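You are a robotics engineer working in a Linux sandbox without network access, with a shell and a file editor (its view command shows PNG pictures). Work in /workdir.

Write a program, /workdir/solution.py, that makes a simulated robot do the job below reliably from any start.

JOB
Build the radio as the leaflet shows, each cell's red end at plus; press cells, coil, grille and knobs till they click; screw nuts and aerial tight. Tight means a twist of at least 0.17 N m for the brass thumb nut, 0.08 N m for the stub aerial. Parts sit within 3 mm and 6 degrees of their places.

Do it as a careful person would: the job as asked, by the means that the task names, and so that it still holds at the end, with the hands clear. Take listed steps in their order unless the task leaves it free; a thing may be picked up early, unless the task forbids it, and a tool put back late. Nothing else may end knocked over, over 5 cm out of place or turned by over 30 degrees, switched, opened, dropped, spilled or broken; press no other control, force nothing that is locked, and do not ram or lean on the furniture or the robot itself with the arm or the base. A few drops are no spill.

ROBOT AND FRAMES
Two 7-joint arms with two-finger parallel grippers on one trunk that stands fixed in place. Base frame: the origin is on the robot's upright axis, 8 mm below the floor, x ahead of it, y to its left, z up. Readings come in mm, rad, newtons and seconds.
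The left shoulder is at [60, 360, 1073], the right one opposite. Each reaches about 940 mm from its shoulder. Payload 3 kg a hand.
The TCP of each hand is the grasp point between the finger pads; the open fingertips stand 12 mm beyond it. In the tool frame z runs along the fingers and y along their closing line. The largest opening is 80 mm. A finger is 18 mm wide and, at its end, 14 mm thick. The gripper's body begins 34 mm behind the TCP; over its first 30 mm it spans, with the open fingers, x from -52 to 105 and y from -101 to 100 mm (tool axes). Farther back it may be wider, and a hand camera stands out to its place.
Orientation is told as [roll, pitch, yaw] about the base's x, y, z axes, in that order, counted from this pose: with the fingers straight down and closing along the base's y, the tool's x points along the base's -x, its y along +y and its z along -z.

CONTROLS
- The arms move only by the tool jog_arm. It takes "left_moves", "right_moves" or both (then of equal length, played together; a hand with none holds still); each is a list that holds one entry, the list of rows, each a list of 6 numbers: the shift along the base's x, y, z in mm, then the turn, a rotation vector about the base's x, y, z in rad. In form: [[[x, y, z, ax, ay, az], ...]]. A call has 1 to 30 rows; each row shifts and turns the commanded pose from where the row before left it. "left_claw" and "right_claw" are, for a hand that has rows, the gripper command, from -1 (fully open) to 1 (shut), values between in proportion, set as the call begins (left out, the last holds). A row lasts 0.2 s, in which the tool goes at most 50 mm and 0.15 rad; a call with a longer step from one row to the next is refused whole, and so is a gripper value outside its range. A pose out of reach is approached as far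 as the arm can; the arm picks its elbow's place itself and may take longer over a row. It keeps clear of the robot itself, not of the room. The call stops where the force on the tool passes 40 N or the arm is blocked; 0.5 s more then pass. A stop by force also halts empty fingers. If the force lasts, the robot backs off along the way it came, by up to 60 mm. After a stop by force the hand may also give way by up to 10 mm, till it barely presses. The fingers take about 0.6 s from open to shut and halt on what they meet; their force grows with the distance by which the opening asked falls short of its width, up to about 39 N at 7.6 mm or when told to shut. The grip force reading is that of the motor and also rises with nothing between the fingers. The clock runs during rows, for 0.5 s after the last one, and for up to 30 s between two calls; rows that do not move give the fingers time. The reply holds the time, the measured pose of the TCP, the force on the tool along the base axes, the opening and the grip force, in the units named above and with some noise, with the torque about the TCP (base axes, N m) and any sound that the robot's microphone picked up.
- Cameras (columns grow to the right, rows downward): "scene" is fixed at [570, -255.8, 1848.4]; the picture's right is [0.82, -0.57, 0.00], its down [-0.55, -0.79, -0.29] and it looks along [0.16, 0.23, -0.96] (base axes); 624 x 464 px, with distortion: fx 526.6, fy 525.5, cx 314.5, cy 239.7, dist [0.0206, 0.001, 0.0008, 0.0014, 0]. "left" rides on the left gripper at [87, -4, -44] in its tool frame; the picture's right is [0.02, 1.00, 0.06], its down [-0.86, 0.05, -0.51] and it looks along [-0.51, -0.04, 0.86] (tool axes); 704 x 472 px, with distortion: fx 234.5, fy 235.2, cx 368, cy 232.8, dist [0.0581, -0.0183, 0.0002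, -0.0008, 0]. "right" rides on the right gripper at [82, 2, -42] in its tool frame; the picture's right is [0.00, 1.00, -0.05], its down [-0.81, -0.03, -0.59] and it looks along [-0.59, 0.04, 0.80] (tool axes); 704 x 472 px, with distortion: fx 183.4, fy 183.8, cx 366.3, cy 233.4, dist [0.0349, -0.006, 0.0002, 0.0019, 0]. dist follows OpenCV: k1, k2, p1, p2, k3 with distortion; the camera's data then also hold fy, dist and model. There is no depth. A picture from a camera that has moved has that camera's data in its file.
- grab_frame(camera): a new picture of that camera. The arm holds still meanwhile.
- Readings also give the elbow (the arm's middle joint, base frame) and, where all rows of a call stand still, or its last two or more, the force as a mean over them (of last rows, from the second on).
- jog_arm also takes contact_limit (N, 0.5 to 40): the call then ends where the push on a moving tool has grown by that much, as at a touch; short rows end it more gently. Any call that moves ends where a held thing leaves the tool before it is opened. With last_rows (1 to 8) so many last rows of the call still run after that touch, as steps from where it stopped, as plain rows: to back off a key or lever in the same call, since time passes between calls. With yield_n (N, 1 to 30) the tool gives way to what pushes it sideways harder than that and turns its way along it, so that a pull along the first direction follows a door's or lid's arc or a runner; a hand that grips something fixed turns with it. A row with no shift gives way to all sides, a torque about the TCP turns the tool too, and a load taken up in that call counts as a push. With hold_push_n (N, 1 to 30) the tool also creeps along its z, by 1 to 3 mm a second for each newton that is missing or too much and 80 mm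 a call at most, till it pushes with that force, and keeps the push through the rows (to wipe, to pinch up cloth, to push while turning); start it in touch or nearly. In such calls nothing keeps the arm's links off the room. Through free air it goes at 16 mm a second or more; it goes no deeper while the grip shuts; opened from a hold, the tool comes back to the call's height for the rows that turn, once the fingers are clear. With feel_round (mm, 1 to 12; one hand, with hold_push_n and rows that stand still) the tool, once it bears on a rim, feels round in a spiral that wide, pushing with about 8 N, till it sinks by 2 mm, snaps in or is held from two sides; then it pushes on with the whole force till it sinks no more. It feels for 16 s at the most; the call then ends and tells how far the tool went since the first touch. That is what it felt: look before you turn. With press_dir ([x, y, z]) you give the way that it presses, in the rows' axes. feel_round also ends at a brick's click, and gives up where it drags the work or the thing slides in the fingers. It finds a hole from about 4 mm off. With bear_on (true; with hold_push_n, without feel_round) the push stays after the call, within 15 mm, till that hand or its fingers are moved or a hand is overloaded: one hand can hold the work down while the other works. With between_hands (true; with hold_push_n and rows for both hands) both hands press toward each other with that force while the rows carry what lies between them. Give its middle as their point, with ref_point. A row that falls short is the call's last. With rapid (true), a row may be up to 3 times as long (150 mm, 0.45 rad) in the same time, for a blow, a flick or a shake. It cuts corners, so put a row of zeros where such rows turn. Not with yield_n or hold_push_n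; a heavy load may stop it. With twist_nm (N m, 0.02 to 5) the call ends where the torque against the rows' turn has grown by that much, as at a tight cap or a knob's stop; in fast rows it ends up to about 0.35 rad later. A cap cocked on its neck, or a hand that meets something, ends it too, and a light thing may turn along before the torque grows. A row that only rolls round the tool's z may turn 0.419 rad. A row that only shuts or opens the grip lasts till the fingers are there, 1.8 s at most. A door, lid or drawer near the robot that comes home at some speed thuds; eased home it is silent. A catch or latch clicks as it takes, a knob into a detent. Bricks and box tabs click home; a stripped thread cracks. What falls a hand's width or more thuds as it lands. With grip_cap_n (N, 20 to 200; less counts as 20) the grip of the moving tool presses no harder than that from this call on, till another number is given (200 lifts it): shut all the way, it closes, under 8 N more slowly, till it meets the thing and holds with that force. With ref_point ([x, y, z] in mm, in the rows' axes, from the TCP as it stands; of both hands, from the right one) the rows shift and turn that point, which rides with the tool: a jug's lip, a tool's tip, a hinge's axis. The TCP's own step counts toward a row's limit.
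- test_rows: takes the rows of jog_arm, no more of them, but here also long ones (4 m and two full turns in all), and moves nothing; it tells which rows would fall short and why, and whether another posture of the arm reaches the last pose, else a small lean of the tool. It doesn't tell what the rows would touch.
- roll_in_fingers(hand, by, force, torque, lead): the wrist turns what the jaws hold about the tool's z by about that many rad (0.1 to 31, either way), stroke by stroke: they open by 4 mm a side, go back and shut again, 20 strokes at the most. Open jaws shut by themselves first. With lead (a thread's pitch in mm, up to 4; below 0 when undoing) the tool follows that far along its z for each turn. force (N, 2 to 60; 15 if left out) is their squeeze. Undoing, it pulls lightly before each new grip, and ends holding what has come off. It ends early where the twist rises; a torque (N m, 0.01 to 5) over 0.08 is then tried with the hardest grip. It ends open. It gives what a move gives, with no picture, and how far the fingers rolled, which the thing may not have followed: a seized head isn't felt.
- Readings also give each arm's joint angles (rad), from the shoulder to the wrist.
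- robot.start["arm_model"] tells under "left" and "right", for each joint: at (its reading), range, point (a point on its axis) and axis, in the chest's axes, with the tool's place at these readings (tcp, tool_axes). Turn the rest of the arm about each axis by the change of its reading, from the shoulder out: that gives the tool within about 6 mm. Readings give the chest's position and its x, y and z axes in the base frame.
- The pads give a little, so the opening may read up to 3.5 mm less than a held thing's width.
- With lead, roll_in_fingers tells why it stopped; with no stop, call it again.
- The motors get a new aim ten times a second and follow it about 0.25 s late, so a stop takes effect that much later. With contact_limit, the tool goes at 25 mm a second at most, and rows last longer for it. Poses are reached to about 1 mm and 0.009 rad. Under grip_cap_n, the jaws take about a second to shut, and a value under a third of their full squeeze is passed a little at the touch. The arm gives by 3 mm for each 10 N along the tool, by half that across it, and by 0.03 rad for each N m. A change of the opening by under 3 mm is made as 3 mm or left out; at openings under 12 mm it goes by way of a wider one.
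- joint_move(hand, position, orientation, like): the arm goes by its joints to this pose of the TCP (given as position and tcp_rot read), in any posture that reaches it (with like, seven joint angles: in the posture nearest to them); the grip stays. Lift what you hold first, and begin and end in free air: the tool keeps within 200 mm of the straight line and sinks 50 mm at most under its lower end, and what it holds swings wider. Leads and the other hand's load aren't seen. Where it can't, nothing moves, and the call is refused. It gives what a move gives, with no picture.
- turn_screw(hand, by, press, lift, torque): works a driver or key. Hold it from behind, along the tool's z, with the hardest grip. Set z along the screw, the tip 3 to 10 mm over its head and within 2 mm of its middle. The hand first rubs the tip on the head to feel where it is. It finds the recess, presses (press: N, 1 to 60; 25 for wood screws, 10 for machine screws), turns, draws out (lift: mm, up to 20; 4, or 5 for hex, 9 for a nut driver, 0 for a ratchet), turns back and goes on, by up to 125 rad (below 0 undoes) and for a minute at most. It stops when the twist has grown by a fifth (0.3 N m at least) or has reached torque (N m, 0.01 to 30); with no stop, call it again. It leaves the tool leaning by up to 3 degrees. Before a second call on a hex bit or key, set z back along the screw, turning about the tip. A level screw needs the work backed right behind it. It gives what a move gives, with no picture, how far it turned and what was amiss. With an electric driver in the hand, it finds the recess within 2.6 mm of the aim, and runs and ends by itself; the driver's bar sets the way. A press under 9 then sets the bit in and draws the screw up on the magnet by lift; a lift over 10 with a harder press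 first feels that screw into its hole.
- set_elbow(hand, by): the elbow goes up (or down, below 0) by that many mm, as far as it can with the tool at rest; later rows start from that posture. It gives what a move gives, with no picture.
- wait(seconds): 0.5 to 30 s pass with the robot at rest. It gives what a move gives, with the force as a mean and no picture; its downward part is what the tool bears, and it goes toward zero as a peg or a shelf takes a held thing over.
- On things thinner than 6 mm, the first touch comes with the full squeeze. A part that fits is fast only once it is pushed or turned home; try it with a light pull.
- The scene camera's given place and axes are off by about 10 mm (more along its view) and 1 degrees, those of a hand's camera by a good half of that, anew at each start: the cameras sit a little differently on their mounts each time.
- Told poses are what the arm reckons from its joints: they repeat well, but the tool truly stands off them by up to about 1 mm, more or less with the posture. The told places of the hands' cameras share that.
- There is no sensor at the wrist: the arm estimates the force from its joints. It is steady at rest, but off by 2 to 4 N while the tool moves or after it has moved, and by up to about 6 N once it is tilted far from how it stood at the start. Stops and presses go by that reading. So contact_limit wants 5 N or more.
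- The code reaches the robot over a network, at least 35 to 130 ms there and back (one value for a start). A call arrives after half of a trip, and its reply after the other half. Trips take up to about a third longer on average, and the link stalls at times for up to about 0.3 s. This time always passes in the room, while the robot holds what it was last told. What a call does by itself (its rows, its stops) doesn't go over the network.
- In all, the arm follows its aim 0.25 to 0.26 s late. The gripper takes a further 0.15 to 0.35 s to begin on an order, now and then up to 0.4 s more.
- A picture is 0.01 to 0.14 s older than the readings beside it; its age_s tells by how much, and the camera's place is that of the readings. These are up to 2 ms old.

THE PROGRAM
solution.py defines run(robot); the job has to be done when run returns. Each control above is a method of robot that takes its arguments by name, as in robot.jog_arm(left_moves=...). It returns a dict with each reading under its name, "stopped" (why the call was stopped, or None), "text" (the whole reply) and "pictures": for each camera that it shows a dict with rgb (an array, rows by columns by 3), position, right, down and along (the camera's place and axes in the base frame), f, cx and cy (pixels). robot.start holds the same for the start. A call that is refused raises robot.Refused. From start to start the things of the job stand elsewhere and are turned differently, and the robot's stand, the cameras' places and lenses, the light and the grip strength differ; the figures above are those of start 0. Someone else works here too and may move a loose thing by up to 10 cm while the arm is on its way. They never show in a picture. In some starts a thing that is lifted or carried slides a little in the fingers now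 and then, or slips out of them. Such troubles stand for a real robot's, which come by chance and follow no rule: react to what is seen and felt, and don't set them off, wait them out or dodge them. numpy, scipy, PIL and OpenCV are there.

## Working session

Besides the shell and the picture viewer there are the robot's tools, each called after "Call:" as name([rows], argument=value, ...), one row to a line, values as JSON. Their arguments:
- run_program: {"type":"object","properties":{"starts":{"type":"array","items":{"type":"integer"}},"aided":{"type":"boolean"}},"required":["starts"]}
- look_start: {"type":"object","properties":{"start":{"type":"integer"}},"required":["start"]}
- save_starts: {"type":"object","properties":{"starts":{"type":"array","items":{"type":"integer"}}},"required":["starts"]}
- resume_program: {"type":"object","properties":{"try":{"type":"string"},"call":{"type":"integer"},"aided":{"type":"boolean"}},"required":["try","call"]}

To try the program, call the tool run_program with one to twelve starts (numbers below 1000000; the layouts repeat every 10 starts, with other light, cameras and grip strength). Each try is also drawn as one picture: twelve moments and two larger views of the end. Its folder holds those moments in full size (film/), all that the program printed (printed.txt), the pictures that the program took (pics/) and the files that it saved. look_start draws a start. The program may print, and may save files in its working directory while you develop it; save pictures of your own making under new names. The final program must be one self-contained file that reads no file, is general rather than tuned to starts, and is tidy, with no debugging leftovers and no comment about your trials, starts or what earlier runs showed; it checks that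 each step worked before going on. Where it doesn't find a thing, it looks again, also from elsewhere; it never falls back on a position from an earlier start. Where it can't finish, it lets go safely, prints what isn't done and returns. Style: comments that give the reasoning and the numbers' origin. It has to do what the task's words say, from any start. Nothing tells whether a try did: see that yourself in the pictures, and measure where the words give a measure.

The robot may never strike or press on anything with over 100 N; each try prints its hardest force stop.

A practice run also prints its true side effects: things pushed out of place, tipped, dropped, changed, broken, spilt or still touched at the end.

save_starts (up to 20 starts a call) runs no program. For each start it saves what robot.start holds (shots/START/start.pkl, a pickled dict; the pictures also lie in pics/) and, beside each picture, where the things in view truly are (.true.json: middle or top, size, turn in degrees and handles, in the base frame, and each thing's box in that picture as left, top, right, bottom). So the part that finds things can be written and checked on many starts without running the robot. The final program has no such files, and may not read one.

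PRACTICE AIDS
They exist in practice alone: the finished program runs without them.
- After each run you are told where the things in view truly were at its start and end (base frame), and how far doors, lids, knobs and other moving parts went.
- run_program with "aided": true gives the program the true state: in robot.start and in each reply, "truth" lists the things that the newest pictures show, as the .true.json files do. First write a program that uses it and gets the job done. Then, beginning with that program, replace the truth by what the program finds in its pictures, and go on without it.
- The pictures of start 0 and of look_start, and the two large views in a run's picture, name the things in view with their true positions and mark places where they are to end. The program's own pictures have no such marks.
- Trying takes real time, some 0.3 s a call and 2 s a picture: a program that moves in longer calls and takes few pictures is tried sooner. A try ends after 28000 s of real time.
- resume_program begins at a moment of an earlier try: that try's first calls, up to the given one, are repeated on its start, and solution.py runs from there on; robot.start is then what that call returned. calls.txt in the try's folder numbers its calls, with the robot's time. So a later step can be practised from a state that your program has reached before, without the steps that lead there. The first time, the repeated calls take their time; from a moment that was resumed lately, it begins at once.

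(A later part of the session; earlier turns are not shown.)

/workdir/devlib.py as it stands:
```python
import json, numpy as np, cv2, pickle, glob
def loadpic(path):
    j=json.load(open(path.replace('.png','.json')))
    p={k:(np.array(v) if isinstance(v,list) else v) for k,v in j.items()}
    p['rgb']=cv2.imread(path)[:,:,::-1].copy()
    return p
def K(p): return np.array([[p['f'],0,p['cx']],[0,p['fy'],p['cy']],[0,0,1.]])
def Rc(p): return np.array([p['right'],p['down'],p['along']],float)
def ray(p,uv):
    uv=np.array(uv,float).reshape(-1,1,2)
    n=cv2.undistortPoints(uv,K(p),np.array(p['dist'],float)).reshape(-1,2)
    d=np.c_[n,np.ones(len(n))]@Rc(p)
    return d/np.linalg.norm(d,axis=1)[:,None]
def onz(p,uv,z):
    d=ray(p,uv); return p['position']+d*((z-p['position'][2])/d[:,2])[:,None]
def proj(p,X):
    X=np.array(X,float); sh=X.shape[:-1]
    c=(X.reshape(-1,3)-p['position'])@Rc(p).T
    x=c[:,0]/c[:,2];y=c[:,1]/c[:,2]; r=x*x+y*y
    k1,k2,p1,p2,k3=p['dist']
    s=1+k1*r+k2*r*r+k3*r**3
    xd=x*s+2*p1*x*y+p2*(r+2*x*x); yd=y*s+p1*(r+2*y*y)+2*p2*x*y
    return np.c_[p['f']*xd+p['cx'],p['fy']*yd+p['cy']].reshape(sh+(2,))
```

```bash
cd /workdir && cat src/p4_motion.py src/p5_bench.py
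```

```text
# ---------------------------------------------------------------- arms

SIDE = {"left": 1, "right": -1}
SHOULDER = {hand: np.array([60.0, 360.0 * side, 1073.0]) for hand, side in SIDE.items()}
FINGERS_DOWN = np.diag([-1.0, 1.0, -1.0, 1.0])
# From the arm model: the wrist lies 207 mm behind the TCP and 88 mm aside, and at most 719 mm
# from the shoulder. Exact work stays further inside, since a straight arm feels forces badly.
WRIST_BACK, WRIST_ASIDE = 207.0, 88.0
FULL_STRETCH, EASY_STRETCH = 715.0, 704.0
# The last joint runs from -3.65 to 2.08 rad; 0.2 rad is kept in hand at both ends.
TWIST_MIDDLE, TWIST_RANGE = -0.785, 2.66
STILL = [0.0] * 6


def tool_pose(xyz, heading, lean=0.0):
    """The hand with its camera looking toward heading and the fingers leaning that way."""
    return flat(*xyz, heading) @ frame(turn=(0, -lean, 0)) @ FINGERS_DOWN


def heading_of(tool):
    return float(np.arctan2(-tool[0, 1], tool[1, 1]))


def bearing(hand, point):
    return float(np.arctan2(point[1] - SHOULDER[hand][1], point[0] - SHOULDER[hand][0]))


def twist_of(hand, tool):
    """About what the last joint reads at this pose, counted from the middle of its range."""
    return wrap(SIDE[hand] * (heading_of(tool) - bearing(hand, tool[:3, 3])) - TWIST_MIDDLE)


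def wrist_of(hand, tool):
    axis = tool[:3, 2]
    joint = tool[:3, 3] - WRIST_BACK * axis
    outward = joint - SHOULDER[hand]
    return joint - WRIST_ASIDE * unit(outward - axis * (outward @ axis))


def stretch_of(hand, tool):
    return length(wrist_of(hand, tool) - SHOULDER[hand])


def in_reach(hand, tool, stretch=EASY_STRETCH):
    return 330 < stretch_of(hand, tool) < stretch and abs(twist_of(hand, tool)) < TWIST_RANGE


def within_reach(hand, tool, stretch=EASY_STRETCH):
    """The pose, drawn in toward the shoulder as far as is needed."""
    tool = tool.copy()
    for _ in range(100):
        if stretch_of(hand, tool) >= stretch:
            tool[:2, 3] += 3 * unit(SHOULDER[hand][:2] - tool[:2, 3])
    return tool


def path_between(hand, start, end, step, swing=0.14):
    """Poses along a straight line, with the hand turning the way its last joint allows."""
    before, after = heading_of(start), heading_of(end)
    turn = (SIDE[hand] * (twist_of(hand, end) - twist_of(hand, start))
            + bearing(hand, end[:3, 3]) - bearing(hand, start[:3, 3]))
    if abs(wrap(after - before)) < 0.3:
        turn = wrap(after - before)
    lean = turn_between(flat(0, 0, 0, -before) @ start, flat(0, 0, 0, -after) @ end)
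    shift = end[:3, 3] - start[:3, 3]
    count = int(np.ceil(max(length(shift) / step, (abs(turn) + length(lean)) / swing, 1e-6)))
    poses = []
    for share in np.arange(1, count + 1) / count:
        pose = flat(0, 0, 0, before + share * turn) @ frame(turn=share * lean) @ flat(0, 0, 0, -before) @ start
        pose[:3, 3] = start[:3, 3] + share * shift
        poses.append(pose)
    return poses


class Arms:
    """Both arms with their cameras. Rows count from the commanded pose, so that is kept."""

    def __init__(self, robot):
        self.robot = robot
        self.state = robot.start
        self.aim = {hand: self.pose(hand) for hand in SIDE}
        self.lenses = {hand: Lens() for hand in SIDE}
        self.heard = ""

    def pose(self, hand):
        pose = frame(self.state[hand + "_position"])
        pose[:3, :3] = Rotation.from_euler("xyz", self.state[hand + "_tcp_rot"]).as_matrix()
        return pose @ FINGERS_DOWN

    def opening(self, hand):
        return self.state[hand + "_opening"]

    def force(self, hand):
        return np.array(self.state[hand + "_wrist_force"])

    def call(self, control, **arguments):
        reply = getattr(self.robot, control)(**arguments)
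        if "left_position" in reply:
            self.state = reply
        self.heard += reply["text"]
        return reply

    def jog(self, hand, poses, **options):
        """Runs the hand through these poses, a row each. Returns why it stopped, or None."""
        for first in range(0, len(poses), 30):
            rows, last = [], self.aim[hand]
            for pose in poses[first:first + 30]:
                rows.append([float(value) for value in np.r_[pose[:3, 3] - last[:3, 3], turn_between(last, pose)]])
                last = pose
            reply = self.call("jog_arm", **{hand + "_moves": [rows]}, **options)
            stop = reply["stopped"] or ("out of reach" if "out of reach" in reply["text"] else None)
            self.aim[hand] = self.pose(hand) if stop or "hold_push_n" in options else last
            if stop:
                return stop
        return None

    def move(self, hand, *goals, step=45.0, swing=0.14, **options):
        poses, last = [], self.aim[hand]
        for goal in goals:
            poses += path_between(hand, last, goal, step, swing)
            last = goal
        return self.jog(hand, poses, **options)

    def settle(self, hand, goal, within=0.35):
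        """Brings the measured pose close to goal; the joints move in steps of up to 1 mm."""
        for _ in range(5):
            now = self.pose(hand)
            miss, turn = goal[:3, 3] - now[:3, 3], turn_between(now, goal)
            if length(miss[:2]) < within and abs(miss[2]) < 1.0 and length(turn) < 0.012:
                break
            aim = frame(turn=0.5 * turn) @ self.aim[hand]
            aim[:3, 3] = self.aim[hand][:3, 3] + 0.8 * miss
            if self.jog(hand, path_between(hand, self.aim[hand], aim, 20) + [aim]):
                break

    def set_opening(self, hand, opening):
        """Opens or shuts the fingers; a row that does nothing else lasts till they are there."""
        self.jog(hand, [self.aim[hand]], **{hand + "_claw": float(np.clip(1 - opening / 40, -1, 1))})
        return self.opening(hand)

    def look(self, hand):
        # A picture is up to 0.14 s older than the readings, so the arm has to be at rest first.
        self.jog(hand, [self.aim[hand]])
        picture = self.call("grab_frame", camera=hand)["pictures"][hand]
        # Small errors add up in the count of the commanded pose; at rest the readings put it right.
        now = self.pose(hand)
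        if length(now[:3, 3] - self.aim[hand][:3, 3]) > 2 or length(turn_between(now, self.aim[hand])) > 0.02:
            self.aim[hand] = now
        return View(picture, self.lenses[hand], self.pose(hand), self.opening(hand))


# ---------------------------------------------------------------- what lies on the bench

KIT = ["back", "front", "coil", "cell", "cell", "choke", "speaker", "blue board", "green board",
       "nut", "nut", "grille", "red knob", "white knob", "aerial"]
WORK_AREA = np.array([(440, -520), (1040, 460)])  # all that the arms can get at
USUAL_LEVEL = 731.0  # only a first guess at the bench's height, good to about 10 mm
SURE = 0.33  # true parts fit with a quality of 0.4 to 0.85


class Trouble(Exception):
    """A step didn't work out."""


@functools.cache
def skin_of(kind):
    return np.vstack([solid.face_points(3 if solid.radius < 60 else 5)[0] for solid in MODELS[kind]])


def clearance(solids, pose, points, cap=20.0):
    """How far these solids stay from the points, up to cap."""
    reach = max(length(solid.middle) + solid.radius for solid in solids) + cap
    local, least = apply(inv(pose), points[np.abs(points - pose[:3, 3]).max(1) < reach]), cap
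    for solid in solids:
        near = local[np.sum((local - solid.middle) ** 2, 1) < (solid.radius + least) ** 2]
        if len(near):
            least = min(least, solid.distance(near).min())
    return least


def gap(kind, pose, points):
    """How far the points lie from a part's outline, seen from above."""
    outline = OUTLINES[kind]
    local = np.abs(apply(inv(flat(*pose[:3, 3], yaw_of(pose))), points)[:, :2])
    if outline.is_round:
        return length(local) - outline.size[0]
    return length(np.maximum(local - outline.size, 0)) + np.minimum((local - outline.size).max(1), 0)


def footprint(kind, pose):
    """Points along a part's outline."""
    return apply(pose, OUTLINES[kind].rim(0, 8)[0])


class Thing:
    """A part of the kit. It lies on the bench, or rides on a hand or on the back shell."""

    def __init__(self, kind, pose):
        self.kind, self.solids, self.outline = kind, MODELS[kind], OUTLINES[kind]
        self.local, self.carrier, self.fitted = pose, None, False

    @property
    def pose(self):
        return self.carrier() @ self.local if self.carrier else self.local

    @property
    def place(self):
        return self.pose[:3, 3]

    def put(self, pose, carrier=None):
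        self.local, self.carrier = inv(carrier()) @ pose if carrier else pose, carrier


class Bench:
    """Keeps track of the things by the hands' cameras."""

    def __init__(self, arms):
        self.arms, self.things, self.level = arms, [], USUAL_LEVEL
        self.ground, self.bare, self.clutter = None, None, np.zeros((0, 3))

    def the(self, kind):
        return next(thing for thing in self.things if thing.kind == kind)

    def cloud(self, *but):
        """Points on all the things."""
        return np.vstack([np.zeros((0, 3))] + [apply(thing.pose, skin_of(thing.kind))
                                               for thing in self.things if thing not in but])

    def look(self, hand):
        return self.furnish([self.arms.look(hand)])[0]

    def furnish(self, views):
        """Tells the views what stands in the way."""
        for view in views:
            view.others = [(thing, thing.solids, thing.pose) for thing in self.things]
        return views

    def learn_colour(self, views):
        """The bench fills most of the work area, so the median there is its colour."""
        points = np.array([(x, y, self.level) for x in range(570, 930, 6) for y in range(-380, 380, 6)])
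        views[0].lens.bench_colour = np.median(np.vstack(
            [view.sample(view.project(points[view.sees(points)])) for view in views]), 0)

    def search(self, views, kinds, area=WORK_AREA):
        """Looks for a part for each entry of kinds where no known thing lies. Returns what it found."""
        found, grounds = [], {step: Ground(views, *area, self.level, step) for step in (3, 8)}
        for kind in sorted(set(kinds)):
            ground = grounds[8 if OUTLINES[kind].radius > 100 else 3]
            free = np.ones(ground.points.shape[:2], bool)
            for thing in self.things:
                if not thing.carrier:
                    free &= gap(thing.kind, thing.pose, ground.points.reshape(-1, 3)).reshape(free.shape) > 3
            for pose in ground.likely_poses(kind, kinds.count(kind) + 3, free):
                middle = apply(pose, [OUTLINES[kind].middle])
                near = sorted((view for view in views if view.paints_at(middle)[0] != UNSEEN),
                              key=lambda view: length(view.camera[:3, 3] - middle[0]))
                found.append((kind, *examine(near[:3], kind, pose, ground.step + 2, flips=True)))
        wanted, taken = list(kinds), []
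        for kind, pose, quality in sorted(found, key=lambda entry: -entry[2]):
            apart = all(gap(thing.kind, thing.pose, pose[None, :3, 3])[0] > 3 for thing in taken)
            if quality > SURE and kind in wanted and apart:
                wanted.remove(kind)
                taken.append(Thing(kind, pose))
        return taken

    def refit(self, views, thing, reach):
        """Measures a thing again where it should be. Returns whether it is there."""
        pose, quality = examine(views, thing.kind, thing.pose, reach, thing)
        print("   refit", thing.kind, np.round(pose[:3, 3] - thing.place, 1), "%.2f" % quality)
        if quality > SURE:
            thing.put(pose, thing.carrier)
        return quality > SURE

    def map_ground(self, views):
        """Notes where the bench is bare, and where other things (the leaflet, tools) stand."""
        ground = self.ground = Ground(views, *WORK_AREA, self.level, 5)
        points, shape = ground.points.reshape(-1, 3), ground.points.shape[:2]
        bare = sum(ground.share(paint, 0) for paint in ("bench", "scuff")) > 0.3
        for thing in self.things:
            # A part also hides a strip of the bench beside it.
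            bare |= gap(thing.kind, thing.pose, points).reshape(shape) < (28 if thing.kind == "front" else 12)
        bare = cv2.medianBlur(bare.astype(np.uint8), 3)
        # Specks on the floor or the next table aren't bench: that is the one large patch.
        _, patches, stats, _ = cv2.connectedComponentsWithStats(bare, connectivity=4)
        self.bare = patches == 1 + stats[1:, cv2.CC_STAT_AREA].argmax()
        # What lies behind the bench's front edge and isn't bare is taken to rise as steeply as
        # the leaflet, which leans back by 20 degrees.
        covered = np.maximum.accumulate(self.bare, 0) & ~self.bare
        depth = cv2.distanceTransform(covered.astype(np.uint8), cv2.DIST_L2, 3) * ground.step
        self.clutter = ground.points[covered] + np.outer(np.minimum(20 + 2.7 * depth[covered], 250), UP)

    def bare_round(self, points):
        """How far the bare bench reaches round each point."""
        depth = cv2.distanceTransform(np.pad(self.bare, 1).astype(np.uint8), cv2.DIST_L2, 3) * self.ground.step
        cells = np.round((points[:, :2] - WORK_AREA[0]) / self.ground.step).astype(int) + 1
        return depth[tuple(np.clip(cells, 0, np.array(depth.shape) - 1).T)]
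```

```bash
cd /workdir && cat src/p6_hands.py
```

```text
# ---------------------------------------------------------------- handling

PARKED = {hand: tool_pose((450, 470 * side, 1020), 0) for hand, side in SIDE.items()}
OTHER = {"left": "right", "right": "left"}
ALL_ROUND = np.arange(24) * np.pi / 12
LENGTHWISE, CROSSWISE = (0, np.pi), (np.pi / 2, -np.pi / 2)
TIP = 12.0  # the fingertips stand this far beyond the TCP
PLAY = 12.0  # the fingers come down this much wider than the part
# How each part is held to be fitted: (the TCP in the part's frame, headings, the part's width).
# The heights keep the fingertips off the bench and the seat, and the hand's body, 34 mm behind
# the TCP, over the posts, the shafts and the aerial.
BOARD_GRIP = [((0, 0, 23), LENGTHWISE + CROSSWISE, 18)]
GRIPS = {
    "coil": [((0, 0, 6.5), LENGTHWISE, 15.3)],
    "cell": [((0, 0, 5.5), LENGTHWISE, 17.3)],
    "choke": [((x, 0, 26), LENGTHWISE, 24) for x in (-4, 4)] + [((0, 0, 26), CROSSWISE, 28)],
    "speaker": [((0, 0, 28), ALL_ROUND, 56)],
    "blue board": BOARD_GRIP,
    "green board": BOARD_GRIP,
    "front": [((0, 20, 42), LENGTHWISE, 20)],
    "nut": [((0, 0, 15), ALL_ROUND, 25)],
    "grille": [((0, 0, 18), ALL_ROUND, 56)],
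    "red knob": [((0, 0, 16), ALL_ROUND, 24)],
    "white knob": [((0, 0, 16), ALL_ROUND, 32)],
    "aerial": [((0, 0, 44), ALL_ROUND, 11.5)],
}
# Further ways that do for setting a part down elsewhere: by the ends, or by the shaft.
SPARE_GRIPS = {
    "coil": [((0, 0, 9), CROSSWISE, 52)],
    "cell": [((0, 0, 8), CROSSWISE, 65)],
    "blue board": [((0, 0, 38), ALL_ROUND, 6)],
    "green board": [((0, 0, 38), ALL_ROUND, 6)],
}
# With the camera uppermost, the fingers can lean outward by 0.8 rad, which adds 90 mm of reach.
LEANS = (-0.25, -0.45, -0.65, -0.8)

Grip = collections.namedtuple("Grip", "hand local width")  # local: the tool in the part's frame


def grips_for(hand, ways, leans=(0,)):
    return [Grip(hand, tool_pose(np.array(point) + UP * 3 * abs(lean), heading, lean), width)
            for point, headings, width in ways for heading in headings for lean in leans]


@functools.cache
def hand_corners(opening):
    return np.vstack([apply(solid.pose, solid.rim(level, 12)[0]) for solid in whole_hand(opening) for level in (0, 1)])


def cheapest(options, cost):
    """The option of the least cost and that cost; None if all are infinite."""
    costs = [cost(option) for option in options]
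    return (options[int(np.argmin(costs))], min(costs)) if min(costs, default=np.inf) < np.inf else (None, np.inf)


class Hands:
    """What the hands can do with a thing."""

    def __init__(self, robot):
        self.arms = Arms(robot)
        self.bench = Bench(self.arms)
        self.held = {hand: None for hand in SIDE}

    # ---- choosing poses

    def room(self, tool, opening, cloud):
        """How far the hand stays from the cloud and, counted fivefold, from the bench."""
        over_bench = apply(tool, hand_corners(round(opening)))[:, 2].min() - self.bench.level
        return min(clearance(whole_hand(opening), tool, cloud, 12), 5 * over_bench)

    def cost(self, hand, tool, opening, cloud, stretch=EASY_STRETCH):
        """How awkward a pose is; infinite where it can't be taken."""
        room = self.room(tool, opening, cloud) if in_reach(hand, tool, stretch) else 0
        if room < 1:
            return np.inf
        crowded = 10 - clearance(whole_hand(opening), tool, self.bench.clutter, 10)
        return (10 / room + 0.3 * crowded + max(0, stretch_of(hand, tool) - 690) / 8
                + 0.1 * twist_of(hand, tool) ** 2)

    def taking_cost(self, grip, pose, cloud, stretch=EASY_STRETCH):
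        return self.cost(grip.hand, pose @ grip.local, min(grip.width + PLAY, 80), cloud, stretch)

    # ---- getting about

    def go(self, hand, *goals, **options):
        stop = self.arms.move(hand, *goals, **options)
        if stop:
            raise Trouble(f"the {hand} arm was stopped: {stop}")

    def is_clear(self, hand, tool, cloud):
        """Whether the hand and its load may pass here. The arm lags, and a load may slide down."""
        load = self.held[hand]
        if self.room(tool, self.arms.opening(hand), cloud) < 10:
            return False
        return not load or (clearance(load.solids, tool @ load.local, cloud, 14) >= 14 and
                            (tool @ load.local)[2, 3] - REST.get(load.kind, 0) > self.bench.level + 14)

    def travel(self, hand, goal):
        """Goes to goal over everything, and no higher than that takes, so that a slip does little harm."""
        self.park(OTHER[hand], goal)
        arms, cloud = self.arms, np.vstack([self.bench.cloud(self.held[hand]), self.bench.clutter])
        start = arms.aim[hand]
        if length(goal[:2, 3] - start[:2, 3]) < 6 and length(turn_between(start, goal)) < 0.1:
            return self.go(hand, goal)
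        path, heights = [start] + path_between(hand, start, goal, 12, 0.1), []
        for pose in path:
            lift = next((lift for lift in range(0, 200, 8) if self.is_clear(hand, raised(pose, lift), cloud)), 200)
            heights.append(pose[2, 3] + lift)
        # Rising begins and sinking ends 36 mm wide of what is in the way, at a slope of 1 at most.
        steps = np.abs(np.arange(len(path))[:, None] - np.arange(len(path)))
        lifts = np.array(heights) - [pose[2, 3] for pose in path]
        heights = np.where(lifts > 0, heights - 12 * np.maximum(steps - 3, 0), 0).max(1)
        path = [within_reach(hand, raised(pose, max(0, height - pose[2, 3])), FULL_STRETCH)
                for pose, height in zip(path, heights)]
        for leg in (path[:1], path[2:-1:2] + path[-1:], [goal]):
            if length(leg[-1][:3, 3] - arms.aim[hand][:3, 3]) > 0.5 or len(leg) > 1:
                self.go(hand, *leg, swing=0.145)

    def park(self, hand, unless=None):
        """Takes the hand out of the way; with unless, only if the other isn't on its way to park."""
        if unless is not PARKED[OTHER[hand]] and length(self.arms.aim[hand][:3, 3] - PARKED[hand][:3, 3]) > 20:
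            self.travel(hand, PARKED[hand])

    def look_from(self, hand, tool):
        self.travel(hand, within_reach(hand, tool))
        return self.bench.look(hand)

    def lower(self, hand, depth, step=1.5):
        """Goes straight down by depth or till it touches. Returns whether it touched."""
        stop = self.arms.move(hand, raised(self.arms.aim[hand], -depth), step=step, contact_limit=6)
        if stop and "as much as was asked" not in stop:
            raise Trouble(f"the {hand} arm was stopped: {stop}")
        return bool(stop)

    def push(self, hand, force, rows=6, **options):
        """Presses straight down with this force for a few still rows."""
        return self.arms.jog(hand, [self.arms.aim[hand]] * rows, hold_push_n=force, press_dir=[0, 0, -1], **options)

    # ---- taking and leaving

    def approach(self, thing, grip):
        """Measures the thing from close by, ending with the fingers just over it."""
        arms, bench, hand = self.arms, self.bench, grip.hand
        top = thing.outline.middle[2] + thing.outline.height / 2
        over = 25 if thing.outline.radius > 100 else max(20, top - grip.local[2, 3] + TIP + 8)
        views = []
        for height, reach in ((over + 70, 6), (over, 2)):
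            self.travel(hand, within_reach(hand, raised(thing.pose @ grip.local, height), FULL_STRETCH))
            if not views and abs(arms.opening(hand) - min(grip.width + 30, 80)) > 4:
                arms.set_opening(hand, grip.width + 30)
            views.append(bench.look(hand))
            if not bench.refit(views[-1:], thing, reach):
                self.lose(thing)
        bench.refit(views, thing, 0)

    def lose(self, thing):
        self.bench.things.remove(thing)
        raise Trouble(f"the {thing.kind} isn't where it was")

    def pinch(self, thing, grip):
        """Brings the fingers down round the thing and shuts them."""
        arms, hand = self.arms, grip.hand
        self.approach(thing, grip)
        goal = thing.pose @ grip.local
        arms.set_opening(hand, grip.width + PLAY)
        self.go(hand, within_reach(hand, raised(goal, arms.aim[hand][2, 3] - goal[2, 3]), FULL_STRETCH))
        # A touch within 2.5 mm of the goal is the bench, whose height is known to about 1 mm.
        if arms.move(hand, goal, step=4, contact_limit=7) and arms.pose(hand)[2, 3] > goal[2, 3] + 3.5:
            raise Trouble(f"the fingers met something on the way down to the {thing.kind}")
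        arms.settle(hand, raised(goal, max(0, arms.aim[hand][2, 3] - goal[2, 3])), 0.7)
        held = arms.set_opening(hand, 0)
        print("  took", thing.kind, hand, "width", grip.width, "opening", held, "grip", arms.state[hand + "_grip_force"])
        # The pads give, so the opening reads up to 3.5 mm less than the width.
        if not max(grip.width - 4, 1) < held < grip.width + 2:
            arms.set_opening(hand, grip.width + PLAY)
            raise Trouble(f"the fingers shut to {held} mm on the {thing.kind}")

    def take(self, thing, grip):
        self.pinch(thing, grip)
        # The fingers bring the thing to their middle and square to their faces.
        local = inv(grip.local)
        local[[0, 2], 3] = (inv(self.arms.pose(grip.hand)) @ thing.pose)[[0, 2], 3]
        thing.local, thing.carrier = local, functools.partial(self.arms.pose, grip.hand)
        self.held[grip.hand] = thing

    def check_hold(self, hand, view):
        """Measures how the thing sits in the fingers, where it may have slid down."""
        thing, level = self.held[hand], flat(*view.tool[:3, 3], heading_of(view.tool))
        fits = [fit_model([view], thing.solids, raised(thing.pose, -slid), ranges, spreads, thing, level)
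                for slid, ranges, spreads in ((0, (), (0.4, 0.3, 0.4, 0.01, 0.002, 0.005)),
                                              (5, (1.5, 0, 7), (0.5, 0.3, 5, 0.01, 0.002, 0.01)),
                                              (4, (4, 0, 7, 0, 0, 0.25), (4, 0.5, 5, 0.02, 0.01, 0.2)))]
        # The simplest account of the picture wins unless another fits clearly better.
        pose, support = fits[int(np.argmax([support - 0.04 * i for i, (_, support) in enumerate(fits)]))]
        change = inv(level) @ pose @ inv(thing.pose) @ level
        print("  hold", np.round(change[:3, 3], 2), np.round(Rotation.from_matrix(change[:3, :3]).as_rotvec(), 3), np.round([f[1] for f in fits], 2))
        thing.put(pose, thing.carrier)

    def release(self, hand, play, carrier=None):
        thing, pose = self.held[hand], self.held[hand].pose
        self.arms.set_opening(hand, self.arms.opening(hand) + play)
        self.held[hand] = None
        thing.put(pose, carrier)

    def set_down(self, hand, pose):
        """Stands the held thing on the bench."""
        thing = self.held[hand]
        self.travel(hand, raised(pose @ inv(thing.local), 16))
        self.check_hold(hand, self.bench.look(hand))
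        goal = pose @ inv(thing.local)
        self.go(hand, raised(goal, self.arms.aim[hand][2, 3] - goal[2, 3]))
        self.lower(hand, self.arms.aim[hand][2, 3] - goal[2, 3] + 2, 2)
        self.release(hand, PLAY)
        thing.put(flat(*thing.place[:2], pose[2, 3], yaw_of(thing.pose)))
        self.go(hand, within_reach(hand, raised(self.arms.aim[hand], thing.outline.height + 10), FULL_STRETCH))

    # ---- making room

    def handling_grips(self, thing):
        """The grips by which a thing can be moved, the leaning ones only if it lies far out."""
        ways = GRIPS[thing.kind] + SPARE_GRIPS.get(thing.kind, [])
        grips = [grip for hand in SIDE for grip in grips_for(hand, ways)]
        if not any(in_reach(grip.hand, thing.pose @ grip.local) for grip in grips):
            grips = [grip for hand in SIDE for grip in grips_for(hand, SPARE_GRIPS.get(thing.kind, ways), LEANS)]
        return grips

    def free_spots(self, thing, keep_out):
        """Places for the thing on the bare bench, the near and roomy ones first."""
        spots = np.array([(x, y, self.bench.level + REST.get(thing.kind, 0))
                          for x in range(480, 860, 15) for y in range(-420, 421, 15)])
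        taken = [(other.kind, other.pose) for other in self.bench.things if other is not thing] + keep_out
        room = np.min([gap(kind, pose, spots) for kind, pose in taken] + [self.bench.bare_round(spots)], 0)
        room -= length(thing.outline.size) if not thing.outline.is_round else thing.outline.size[0]
        order = np.argsort(length(spots - thing.place) - 8 * np.minimum(room, 35))
        return spots[order][room[order] > 12]

    def shift(self, thing, hands, keep_out=()):
        """Moves a thing to where one of these hands can take it upright."""
        cloud = self.bench.cloud(thing)
        grips = self.handling_grips(thing)
        costs = [self.taking_cost(grip, thing.pose, cloud, FULL_STRETCH) for grip in grips]
        for hand in sorted(SIDE, key=lambda hand: length(thing.place - SHOULDER[hand])):
            grip, _ = cheapest([pair for pair in zip(grips, costs) if pair[0].hand == hand], lambda pair: pair[1])
            pose = grip and self.resting_place(thing, grip[0], hands, list(keep_out), cloud)
            if pose is not None:
                print("shift", thing.kind, hand, np.round(thing.place), "->", np.round(pose[:3, 3]))
                self.take(thing, grip[0])
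                return self.set_down(hand, pose)
        raise Trouble(f"there is no way to move the {thing.kind}")

    def resting_place(self, thing, grip, hands, keep_out, cloud):
        """A pose on the bench that this grip can leave the thing in, and one of hands take it from."""
        later = [way for hand in hands for way in grips_for(hand, GRIPS[thing.kind])]
        spots = [spot for spot in self.free_spots(thing, keep_out)
                 if any(in_reach(hand, tool_pose(spot, 0), EASY_STRETCH - 12) for hand in hands)]
        for spot in spots[:60]:
            for turn in (0, 0.8, -0.8, 1.6, -1.6):
                pose = flat(*spot, yaw_of(thing.pose) + turn)
                if (self.taking_cost(grip, pose, cloud) < 4 and
                        any(self.taking_cost(way, pose, cloud) < 3 for way in later[::1 + len(later) // 12])):
                    return pose
        return None
```

```bash
cd /workdir && cat src/p7_job.py; cat src/devrun.py 2>/dev/null || cat devrun.py; cat ex4.py 2>/dev/null || cat src/ex4.py; cat eng.py show.py
```

```text
# ---------------------------------------------------------------- the job

SURVEY = ((570, 280, 1000), (770, 270, 980), (620, 40, 1000))  # for the left hand; the right mirrors it
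# Views of the back shell from all round: (turn from the arm's bearing, lean, mm back, mm up).
ROUND_THE_SHELL = ((0, 0.5, 60, 115), (1.3, -0.1, 0, 130), (-1.3, -0.1, 0, 130), (-2.7, -0.35, -10, 130))
LID = RIM + FACE + 0.6  # the front shell's face over the back shell's underside
# The leaflet's steps: the part, its place in the back shell, the height over that place at
# which it first meets its guides, and what makes it fast.
Step = collections.namedtuple("Step", "kind seat entry finish")
STEPS = (
    [Step("coil", flat(*COIL_AT, 19.6), 10, "clip")]
    + [Step("cell", flat(CELL_X, y, 20.7), 13, "clip") for y in CELL_ROWS]
    + [Step("choke", flat(*CHOKE_AT, 4.3), 7, "rest"), Step("speaker", flat(*SPEAKER_AT, 12), 5, "rest")]
    + [Step(kind, flat(*SHAFTS[kind], 7.5), 8, "rest") for kind in ("green board", "blue board")]
    + [Step("front", flat(0, 0, RIM + 0.6), 42, "rest")]
    + [Step("nut", flat(*post, LID), 13, "screw") for post in POSTS]
    + [Step("grille", flat(*SPEAKER_AT, LID - 5.6), 6, "click")]
    + [Step(knob, flat(*SHAFTS[board], LID + 1), 13, "click")
       for knob, board in (("red knob", "blue board"), ("white knob", "green board"))]
    + [Step("aerial", flat(*AERIAL_AT, LID + 1), 9, "screw")]
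)
# The fingers pinch the back shell's wall here to draw it along, clear of all that stands inside.
WALL_GRIPS = [((-50, -68.2, 19), LENGTHWISE, 3.6), ((-20, 68.2, 19), LENGTHWISE, 3.6),
              ((-118.2, 0, 19), CROSSWISE, 3.6)]


def seat_turns(kind):
    """The turns about its upright that leave a part as it was."""
    return ALL_ROUND if OUTLINES[kind].is_round else LENGTHWISE if kind in ("coil", "choke") else (0,)


def between(start, end, count):
    """Level poses from start to end."""
    turn = wrap(yaw_of(end) - yaw_of(start))
    return [flat(*(start[:3, 3] + share * (end[:3, 3] - start[:3, 3])), yaw_of(start) + share * turn)
            for share in np.linspace(0, 1, count)]


class Builder(Hands):
    """Builds the radio, step by step."""

    @property
    def back(self):
        return self.bench.things[0]

    def on_radio(self):
        return self.back.pose

    # ---- getting to know the bench

    def survey(self):
        views = {hand: [self.look_from(hand, tool_pose((x, y * side, z), 0)) for x, y, z in SURVEY]
                 for hand, side in SIDE.items()}
        for hand in SIDE:
            self.bench.learn_colour(views[hand])
        every = views["left"] + views["right"]
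        shell = Ground(every, *WORK_AREA, self.bench.level, 8).likely_poses("back", 1)[0]
        shells = [self.learn_lens(hand, views[hand][-1], shell) for hand in ("right", "left")]
        self.bench.level = np.mean([pose[2, 3] for pose in shells])
        self.bench.things = [Thing("back", shells[-1])]
        for kinds in (KIT[1:2], KIT[2:]):
            self.bench.things += self.bench.search(self.bench.furnish(every), kinds)
        self.bench.map_ground(every)
        print("found", len(self.bench.things))

    def learn_lens(self, hand, overview, shell):
        """Calibrates a hand's camera on the back shell. Returns the shell's pose."""
        views, lens = [overview], self.arms.lenses[hand]
        for turn, lean, back, up in ROUND_THE_SHELL:
            heading = bearing(hand, shell[:3, 3]) + SIDE[hand] * turn
            place = apply(flat(*shell[:3, 3], heading), (-back, 0, up))
            views.append(self.look_from(hand, tool_pose(place, heading, lean)))
        for _ in range(3):
            mount, shell, support = calibrate(views, shell)
            lens.mount = lens.mount @ mount
        print(hand, "calibrated", np.round(lens.mount[:3, 3], 1), np.round(shell[:3, 3], 1), "%.2f" % support)
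        return shell

    # ---- bringing the shells within reach

    def in_the_way(self, shell, goal):
        """The loose things that the shell would sweep on its way to goal."""
        sweep = between(shell.pose, goal, 6)[1:]
        loose = [thing for thing in self.bench.things if thing is not shell and not thing.carrier]
        return [thing for thing in loose if length(thing.place - goal[:3, 3]) < 500 and
                min(gap(shell.kind, pose, footprint(thing.kind, thing.pose)).min() for pose in sweep) <
                min(12, gap(shell.kind, shell.pose, footprint(thing.kind, thing.pose)).min() - 1)]

    def clear_the_way(self, shell, goals, cost):
        """Picks the best goal for a shell and moves small parts out of its way. Returns the goal."""
        def total(goal):
            if cost(goal) == np.inf or self.bench.bare_round(footprint(shell.kind, goal)).min() < 10:
                return np.inf
            things = self.in_the_way(shell, goal)
            return (cost(goal) + length(goal[:3, 3] - shell.place) / 150
                    + sum(np.inf if thing.outline.radius > 100 else 1.5 for thing in things))

        goal, _ = cheapest(goals, total)
        if goal is None:
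            raise Trouble(f"there is no place within reach for the {shell.kind} shell")
        print("goal", shell.kind, np.round(shell.place), "->", np.round(goal[:3, 3]), round(yaw_of(goal), 2), [t.kind for t in self.in_the_way(shell, goal)], total(goal))
        for thing in self.in_the_way(shell, goal):
            self.shift(thing, self.hands_for(thing, goal if shell is self.back else self.back.pose),
                       [(shell.kind, pose) for pose in between(shell.pose, goal, 6)])
        return goal

    def hands_for(self, thing, radio, steps=STEPS):
        """The hands that reach all the places of such a part, with the radio at this pose."""
        seats = [(radio @ step.seat)[:3, 3] + UP * 15 for step in steps if step.kind == thing.kind]
        return [hand for hand in SIDE if any(
            stretch_of(hand, tool_pose(seat, 0)) < EASY_STRETCH - 6 for seat in seats)] or list(SIDE)

    def reach_cost(self, radio):
        """Counts the places that only the hand on the far side from their part can serve."""
        cost = 0
        for step in STEPS:
            tool = tool_pose((radio @ step.seat)[:3, 3] + UP * 15, 0)
            hands = [hand for hand in SIDE if stretch_of(hand, tool) < EASY_STRETCH - 10]
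            parts = [thing for thing in self.bench.things if thing.kind == step.kind]
            served = any(stretch_of(hand, tool_pose(part.place, 0)) < EASY_STRETCH or part.place[1] * SIDE[hand] > 0
                         for hand in hands for part in parts)
            cost += np.inf if not hands or step.kind == "front" and not served else 0 if served else 1.5
        return cost

    def place_radio(self):
        """Draws the back shell to where the hands reach all its places with the fingers down."""
        back = self.back
        square = yaw_of(back.pose) - wrap(yaw_of(back.pose) - np.pi / 2, np.pi)
        goals = [back.pose] + [flat(x, y, back.place[2], yaw) for x in range(590, 730, 12)
                               for y in range(-90, 91, 15) for yaw in (yaw_of(back.pose), square)]
        goal = self.clear_the_way(back, goals, self.reach_cost)
        if goal is not goals[0]:
            grip = self.sliding_grip(back, goal, [grip for hand in SIDE for grip in grips_for(hand, WALL_GRIPS)])
            self.pinch(back, grip)
            start, tool = back.pose, self.arms.aim[grip.hand]
            self.go(grip.hand, goal @ inv(start) @ tool, step=10, swing=0.05)
            back.put(goal)
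            self.arms.set_opening(grip.hand, PLAY)
            self.go(grip.hand, raised(self.arms.aim[grip.hand], 60))
            self.measure_radio(self.bench.look(grip.hand), 8)

    def sliding_grip(self, shell, goal, grips):
        cloud = self.bench.cloud(shell)
        grip, _ = cheapest(grips, lambda grip: self.taking_cost(grip, shell.pose, self.bench.cloud() if shell.kind == "front" else cloud, FULL_STRETCH) + sum(
            self.taking_cost(grip, pose, cloud, FULL_STRETCH) for pose in between(shell.pose, goal, 4)[1:]))
        if not grip:
            raise Trouble(f"no hand can draw the {shell.kind} shell along")
        return grip

    def draw_front(self, front, hands):
        """Draws the front shell nearer with the fingertips on its face."""
        grips = [grip for hand in hands for grip in grips_for(hand, GRIPS["front"])]
        goals = [frame((x, y, 0)) @ front.pose for x in range(-220, 1, 15) for y in range(-90, 151, 20)]
        goal = self.clear_the_way(front, goals, lambda goal: 0 if any(
            in_reach(grip.hand, goal @ grip.local, EASY_STRETCH - 14) for grip in grips) else np.inf)
        # The fingertips bear 30 mm ahead of the middle, so that the shell trails straight.
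        ahead = 30 * unit(inv(front.pose)[:3, :3] @ (goal[:3, 3] - front.place))
        ways = [((ahead[0], min(ahead[1], -15), FACE + TIP + 6), ALL_ROUND, 40)]
        grip = self.sliding_grip(front, goal, [grip for hand in SIDE for grip in grips_for(hand, ways, (0, 0.3, -0.3, -0.55))])
        hand, arms = grip.hand, self.arms
        self.approach(front, grip)
        self.go(hand, front.pose @ grip.local)
        if not self.lower(hand, 14):
            raise Trouble("the fingertips found no front shell under them")
        start = arms.aim[hand]
        self.go(hand, frame(goal[:3, 3] - front.place) @ start, step=8, hold_push_n=6, press_dir=[0, 0, -1])
        front.put(frame(np.r_[arms.pose(hand)[:2, 3] - start[:2, 3], 0]) @ front.pose)
        self.go(hand, raised(arms.aim[hand], 90))
        if not self.bench.refit([self.bench.look(hand)], front, 20):
            self.lose(front)

    # ---- fitting a part

    def measure_radio(self, view, reach):
        """Measures where the radio stands, by whichever shell is on top."""
        cover = next((thing for thing in self.bench.things if thing.kind == "front" and thing.fitted), self.back)
        pose, support = fit_model([view], cover.solids, cover.pose, (reach, reach, 0, reach / 150),
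                                  (reach, reach, 0.5, reach / 150), cover)
        print("  radio", np.round(pose[:3, 3] - cover.place, 2), "%.2f" % support)
        if support < 0.45:
            raise Trouble("the radio isn't where it was")
        self.back.put(pose @ inv(cover.pose) @ self.back.pose)

    def seating(self, step, hand, local, width, cloud):
        """The best of the part's equal poses in its seat for this hold, and its cost."""
        lift = 7 if step.finish == "clip" else 0
        return cheapest([step.seat @ flat(0, 0, 0, turn) for turn in seat_turns(step.kind)], lambda seat: self.cost(
            hand, raised(self.back.pose @ seat @ inv(local), lift), width + 4, cloud))

    def plan(self, step, thing):
        """The best grip that serves both to take and to fit the part, and the hands that reach its seat."""
        cloud, options, hands = self.bench.cloud(thing), [], []
        for hand in SIDE:
            grips = grips_for(hand, GRIPS[step.kind])
            # A round part can be seated with any heading, whichever it was taken with.
            seats = [self.seating(step, hand, inv(grip.local), grip.width, cloud)[1]
                     for grip in (grips[:1] if thing.outline.is_round else grips)]
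            hands += [hand] if min(seats) < np.inf else []
            options += zip(grips, itertools.cycle(seats))
        best, cost = cheapest(options, lambda option: option[1] + (
            option[1] < np.inf and self.taking_cost(option[0], thing.pose, cloud)))
        return best and best[0], cost, hands

    def pick_for(self, step):
        """Takes up a part for this step, first bringing it to where that can be done."""
        for _ in range(4):
            parts = [thing for thing in self.bench.things if thing.kind == step.kind and not thing.fitted]
            plans = [(thing, *self.plan(step, thing)) for thing in parts]
            thing, grip, cost, hands = min(plans, key=lambda plan: plan[2])
            print("plan", step.kind, grip and grip.hand, round(cost, 1), hands)
            if grip:
                self.take(thing, grip)
                return thing, grip
            if not hands:
                raise Trouble(f"no hand reaches the place of the {step.kind}")
            if step.kind == "front":
                self.draw_front(thing, hands)
            else:
                self.shift(thing, hands)
        raise Trouble(f"the {step.kind} can't be taken where it lies")

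    def aim_at(self, step, thing, grip):
        """Brings the part to just over its guides. Returns its seat."""
        hand = grip.hand
        seat, _ = self.seating(step, hand, thing.local, grip.width, self.bench.cloud(thing))
        if seat is None:
            raise Trouble(f"the {step.kind} can't be brought to its place")
        self.travel(hand, raised(self.back.pose @ seat @ inv(thing.local), step.entry + 14))
        view = self.bench.look(hand)
        self.check_hold(hand, view)
        if step.kind != "front":
            self.measure_radio(self.bench.furnish([view])[0], 4)
        goal = raised(self.back.pose @ seat @ inv(thing.local), step.entry + 2.5)
        self.go(hand, goal, step=6)
        self.arms.settle(hand, goal)
        return seat

    def offset(self, thing, seat):
        return (inv(self.back.pose @ seat) @ thing.pose)[:3, 3]


# ---- dev only
import pickle, json, os, base64, time, traceback
NAME={'radio back shell':'back','red choke':'choke','round radio speaker':'speaker','blue radio board':'blue board','green radio board':'green board','radio front shell':'front','copper aerial coil':'coil','purple laptop cell':'cell','brass thumb nut':'nut','black speaker grille':'grille','red radio knob':'red knob','white radio knob':'white knob','stub aerial':'aerial'}
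def extra(r): return ' | '.join(l for l in r['text'].split('\n') if l.strip() and not re.match(r'(left_|right_|chest|left j|right j|time)',l))
def brief(r,h):
    return '%s %s rpy %s F %s T %s op %s g %s %s'%(r['time'],r[h+'_position'],r[h+'_tcp_rot'],r[h+'_wrist_force'],r[h+'_ft_torque'],r[h+'_opening'],r[h+'_grip_force'],extra(r))
_call=Arms.call; NCALL=[0]; LOG=open('log.txt','w')
def _logged(self,control,**a):
    r=_call(self,control,**a); NCALL[0]+=1
    h=a.get('hand') or a.get('camera') or ('left' if 'left_moves' in a else 'right')
    rows=a.get(h+'_moves'); o={k:v for k,v in a.items() if not k.endswith('_moves')}
    LOG.write('%d %s %s %s %s -> %s\n'%(NCALL[0],control,h,'%dr %s'%(len(rows[0]),np.round(np.sum(rows[0],0),2).tolist()) if rows else '',o,brief(r,h) if control!='grab_frame' and 'time' in r else '')); LOG.flush()
    return r
Arms.call=_logged
_print=print
def print(*a,**k):
    _print('[%d]'%NCALL[0],*a,**k); _print('   #',*a,file=LOG)
_look=Bench.look
def _look2(self,hand):
    v=_look(self,hand)
    pickle.dump(dict(tool=v.tool,opening=self.arms.opening(hand),hand=hand,mount=v.lens.mount,colour=v.lens.bench_colour,level=self.level,told=v.told,things=[(t.kind,t.pose,t.fitted,t.carrier is not None and not t.fitted) for t in self.things]),open('view%04d.pkl'%NCALL[0],'wb'))
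    return v
Bench.look=_look2
def snap(B):
    b=B.bench
    pickle.dump(dict(n=NCALL[0],aim=B.arms.aim,lenses={h:(l.mount,l.bench_colour) for h,l in B.arms.lenses.items()},level=b.level,clutter=b.clutter,bare=b.bare,things=[(t.kind,t.pose,t.fitted) for t in b.things],extra=getattr(B,'memo',None)),open('snap%04d.pkl'%NCALL[0],'wb'))
    print('snap')
def restore(B,d):
    b=B.bench; NCALL[0]=d['n']; B.arms.aim=d['aim']; b.level=d['level']; b.clutter=d['clutter']; b.bare=d['bare']
    b.ground=Ground([],*WORK_AREA,b.level,5)
    for h,(m,c) in d['lenses'].items(): B.arms.lenses[h].mount=m; B.arms.lenses[h].bench_colour=c
    for k,p,f in d['things']:
        t=Thing(k,p); b.things.append(t)
        if f and k!='back': t.fitted=True; t.put(p,lambda: b.things[0].pose)
def run(robot):
    B=Builder(robot); A,b=B.arms,B.bench
    restore(B,pickle.load(open('/workdir/runs/010_start3/snap0250.pkl','rb')))
    for t in b.things:
        if t.fitted:
            st=min((s for s in STEPS if s.kind==t.kind),key=lambda s:length(s.seat[:3,3]-t.local[:3,3])); t.local=st.seat@flat(0,0,0,round(yaw_of(t.local)/np.pi)*np.pi)
    for i in (5,7):
        step=STEPS[i]; t,g=B.pick_for(step); h=g.hand; snap(B); seat=B.aim_at(step,t,g); off=lambda: np.round(B.offset(t,seat),1)
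        print('hover',off()); print('lower',B.lower(h,step.entry+5,1 if i==5 else 1.5),off()); print('push',B.push(h,6),off(),A.force(h))
        if off()[2]>3:
            print('feel',B.push(h,10,feel_round=4),off(),extra(A.state))
        B.release(h,6,B.on_radio); t.fitted=True; B.go(h,raised(A.aim[h],50)); b.look(h); snap(B)
    B.park(h)
import glob,json,os
_src=''.join(open(f).read() for f in sorted(glob.glob('/workdir/src/p[1-7]*.py')))
exec(compile(_src,'src','exec'))
import devlib
R0=np.diag([-1.,1,-1])
@functools.cache
def told_mount(start,h):
    import pickle
    d=pickle.load(open(f'/workdir/shots/{start}/start.pkl','rb'))
    T=frame(d[h+'_position']);T[:3,:3]=Rotation.from_euler('xyz',d[h+'_tcp_rot']).as_matrix()@R0
    return inv(T)@View(d['pictures'][h],None,T,80).told
def loadview(path,start,mounts,opening=80):
    h=path[:-4].split('_')[-1]; p=devlib.loadpic(path)
    v=View(p,mounts[h],None,opening); v.hand=h; v.tool=v.told@inv(told_mount(start,h)); v.name=path.split('/')[-1][:-4]; return v
def draw(v,items,scale=3,pad=25,rot=True):
    """items: list of (solids,pose); crop round them"""
    px=[Outline(v,s,p).pixels(inv(v.camera)@p) for s,p in items]; A=np.vstack(px)
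    if not len(A): A=np.array([[300,200],[400,300.]])
    lo=np.maximum(A.min(0)-pad,0).astype(int);hi=np.minimum(A.max(0)+pad,v.shape).astype(int)
    im=np.clip(v.image[lo[1]:hi[1],lo[0]:hi[0],::-1]*1.25,0,255).astype(np.uint8)
    if scale>20: scale=scale/max(hi-lo)
    im=cv2.resize(im,None,fx=scale,fy=scale,interpolation=cv2.INTER_CUBIC)
    for q in np.vstack(px):
        c=((q-lo+.5)*scale-.5); cv2.circle(im,tuple((c*16).astype(int)),12,(0,255,255),-1,cv2.LINE_AA,4)
    return cv2.rotate(im,cv2.ROTATE_180) if rot else im
def runviews(run,only=None):
    """views of a run by call number, with bench things as they were"""
    import pickle
    d=glob.glob(f'/workdir/runs/{run}*')[0]; P=[p for p in sorted(glob.glob(d+'/pics/*.png'),key=lambda p:int(p.split('/')[-1].split('_')[0])) if not p.split('/')[-1].startswith('000_')]
    K=sorted(glob.glob(d+'/view*.pkl')); P=P[len(P)-len(K):]; out={}
    for p,k in zip(P,K):
        n=int(k[-8:-4])
        if only is not None and n not in only: continue
        m=pickle.load(open(k,'rb')); L=Lens(); L.mount=m['mount']; L.bench_colour=m['colour']
        v=View(devlib.loadpic(p),L,m['tool'],m['opening']); v.hand=m['hand']; v.level=m['level']; v.path=p
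        v.things=[]
        for kind,pose,f,held in m['things']:
            t=Thing(kind,pose); t.fitted=f; t.held=held; v.things.append(t)
        v.others=[(t,t.solids,t.pose) for t in v.things]; out[n]=v
    return out
class _FakeRobot:
    start={h+k:v for h in SIDE for k,v in (('_position',[450,470*SIDE[h],1020]),('_tcp_rot',[0,0,0]),('_opening',80))}
def snapB(run,n):
    import pickle
    d=pickle.load(open(glob.glob(f'/workdir/runs/{run}*/snap{n:04d}.pkl')[0],'rb')); B=Builder(_FakeRobot()); b=B.bench
    B.arms.aim=d['aim']; b.level=d['level']; b.clutter=d['clutter']; b.bare=d['bare']; b.ground=Ground([],*WORK_AREA,b.level,5)
    for k,p,f in d['things']:
        t=Thing(k,p); b.things.append(t)
        if f and k!='back': t.fitted=True; t.put(p,lambda: b.things[0].pose)
    return B
from eng import *; from mont import mont; import sys
def show(run,ns,kinds=None,size=640,cols=3,raw=False,pad=25):
    V=runviews(run); ims=[]
    for n in ns:
        k=min(V,key=lambda m:abs(m-n)); v=V[k]
        if raw or not v.things: im=cv2.rotate(cv2.imread(v.path),cv2.ROTATE_180); im=cv2.resize(im,None,fx=size/704,fy=size/704,interpolation=cv2.INTER_CUBIC)
        else: im=draw(v,[(t.solids,t.pose) for t in v.things if (t.kind in kinds if kinds else t.held or t.fitted or t.kind=='back')],size,pad)
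        cv2.putText(im,str(k),(3,16),0,.6,(0,255,255),2); ims.append(im)
    mont(ims,cols,1,rot=False)
if __name__=='__main__':
    a=sys.argv; o=dict(x.split('=') for x in a[2:] if '=' in x)
    show(a[1],[int(x) for x in a[2:] if '=' not in x],o['k'].split(',') if 'k' in o else None,int(o.get('s',640)),int(o.get('c',3)),'raw' in o,int(o.get('p',25)))
```

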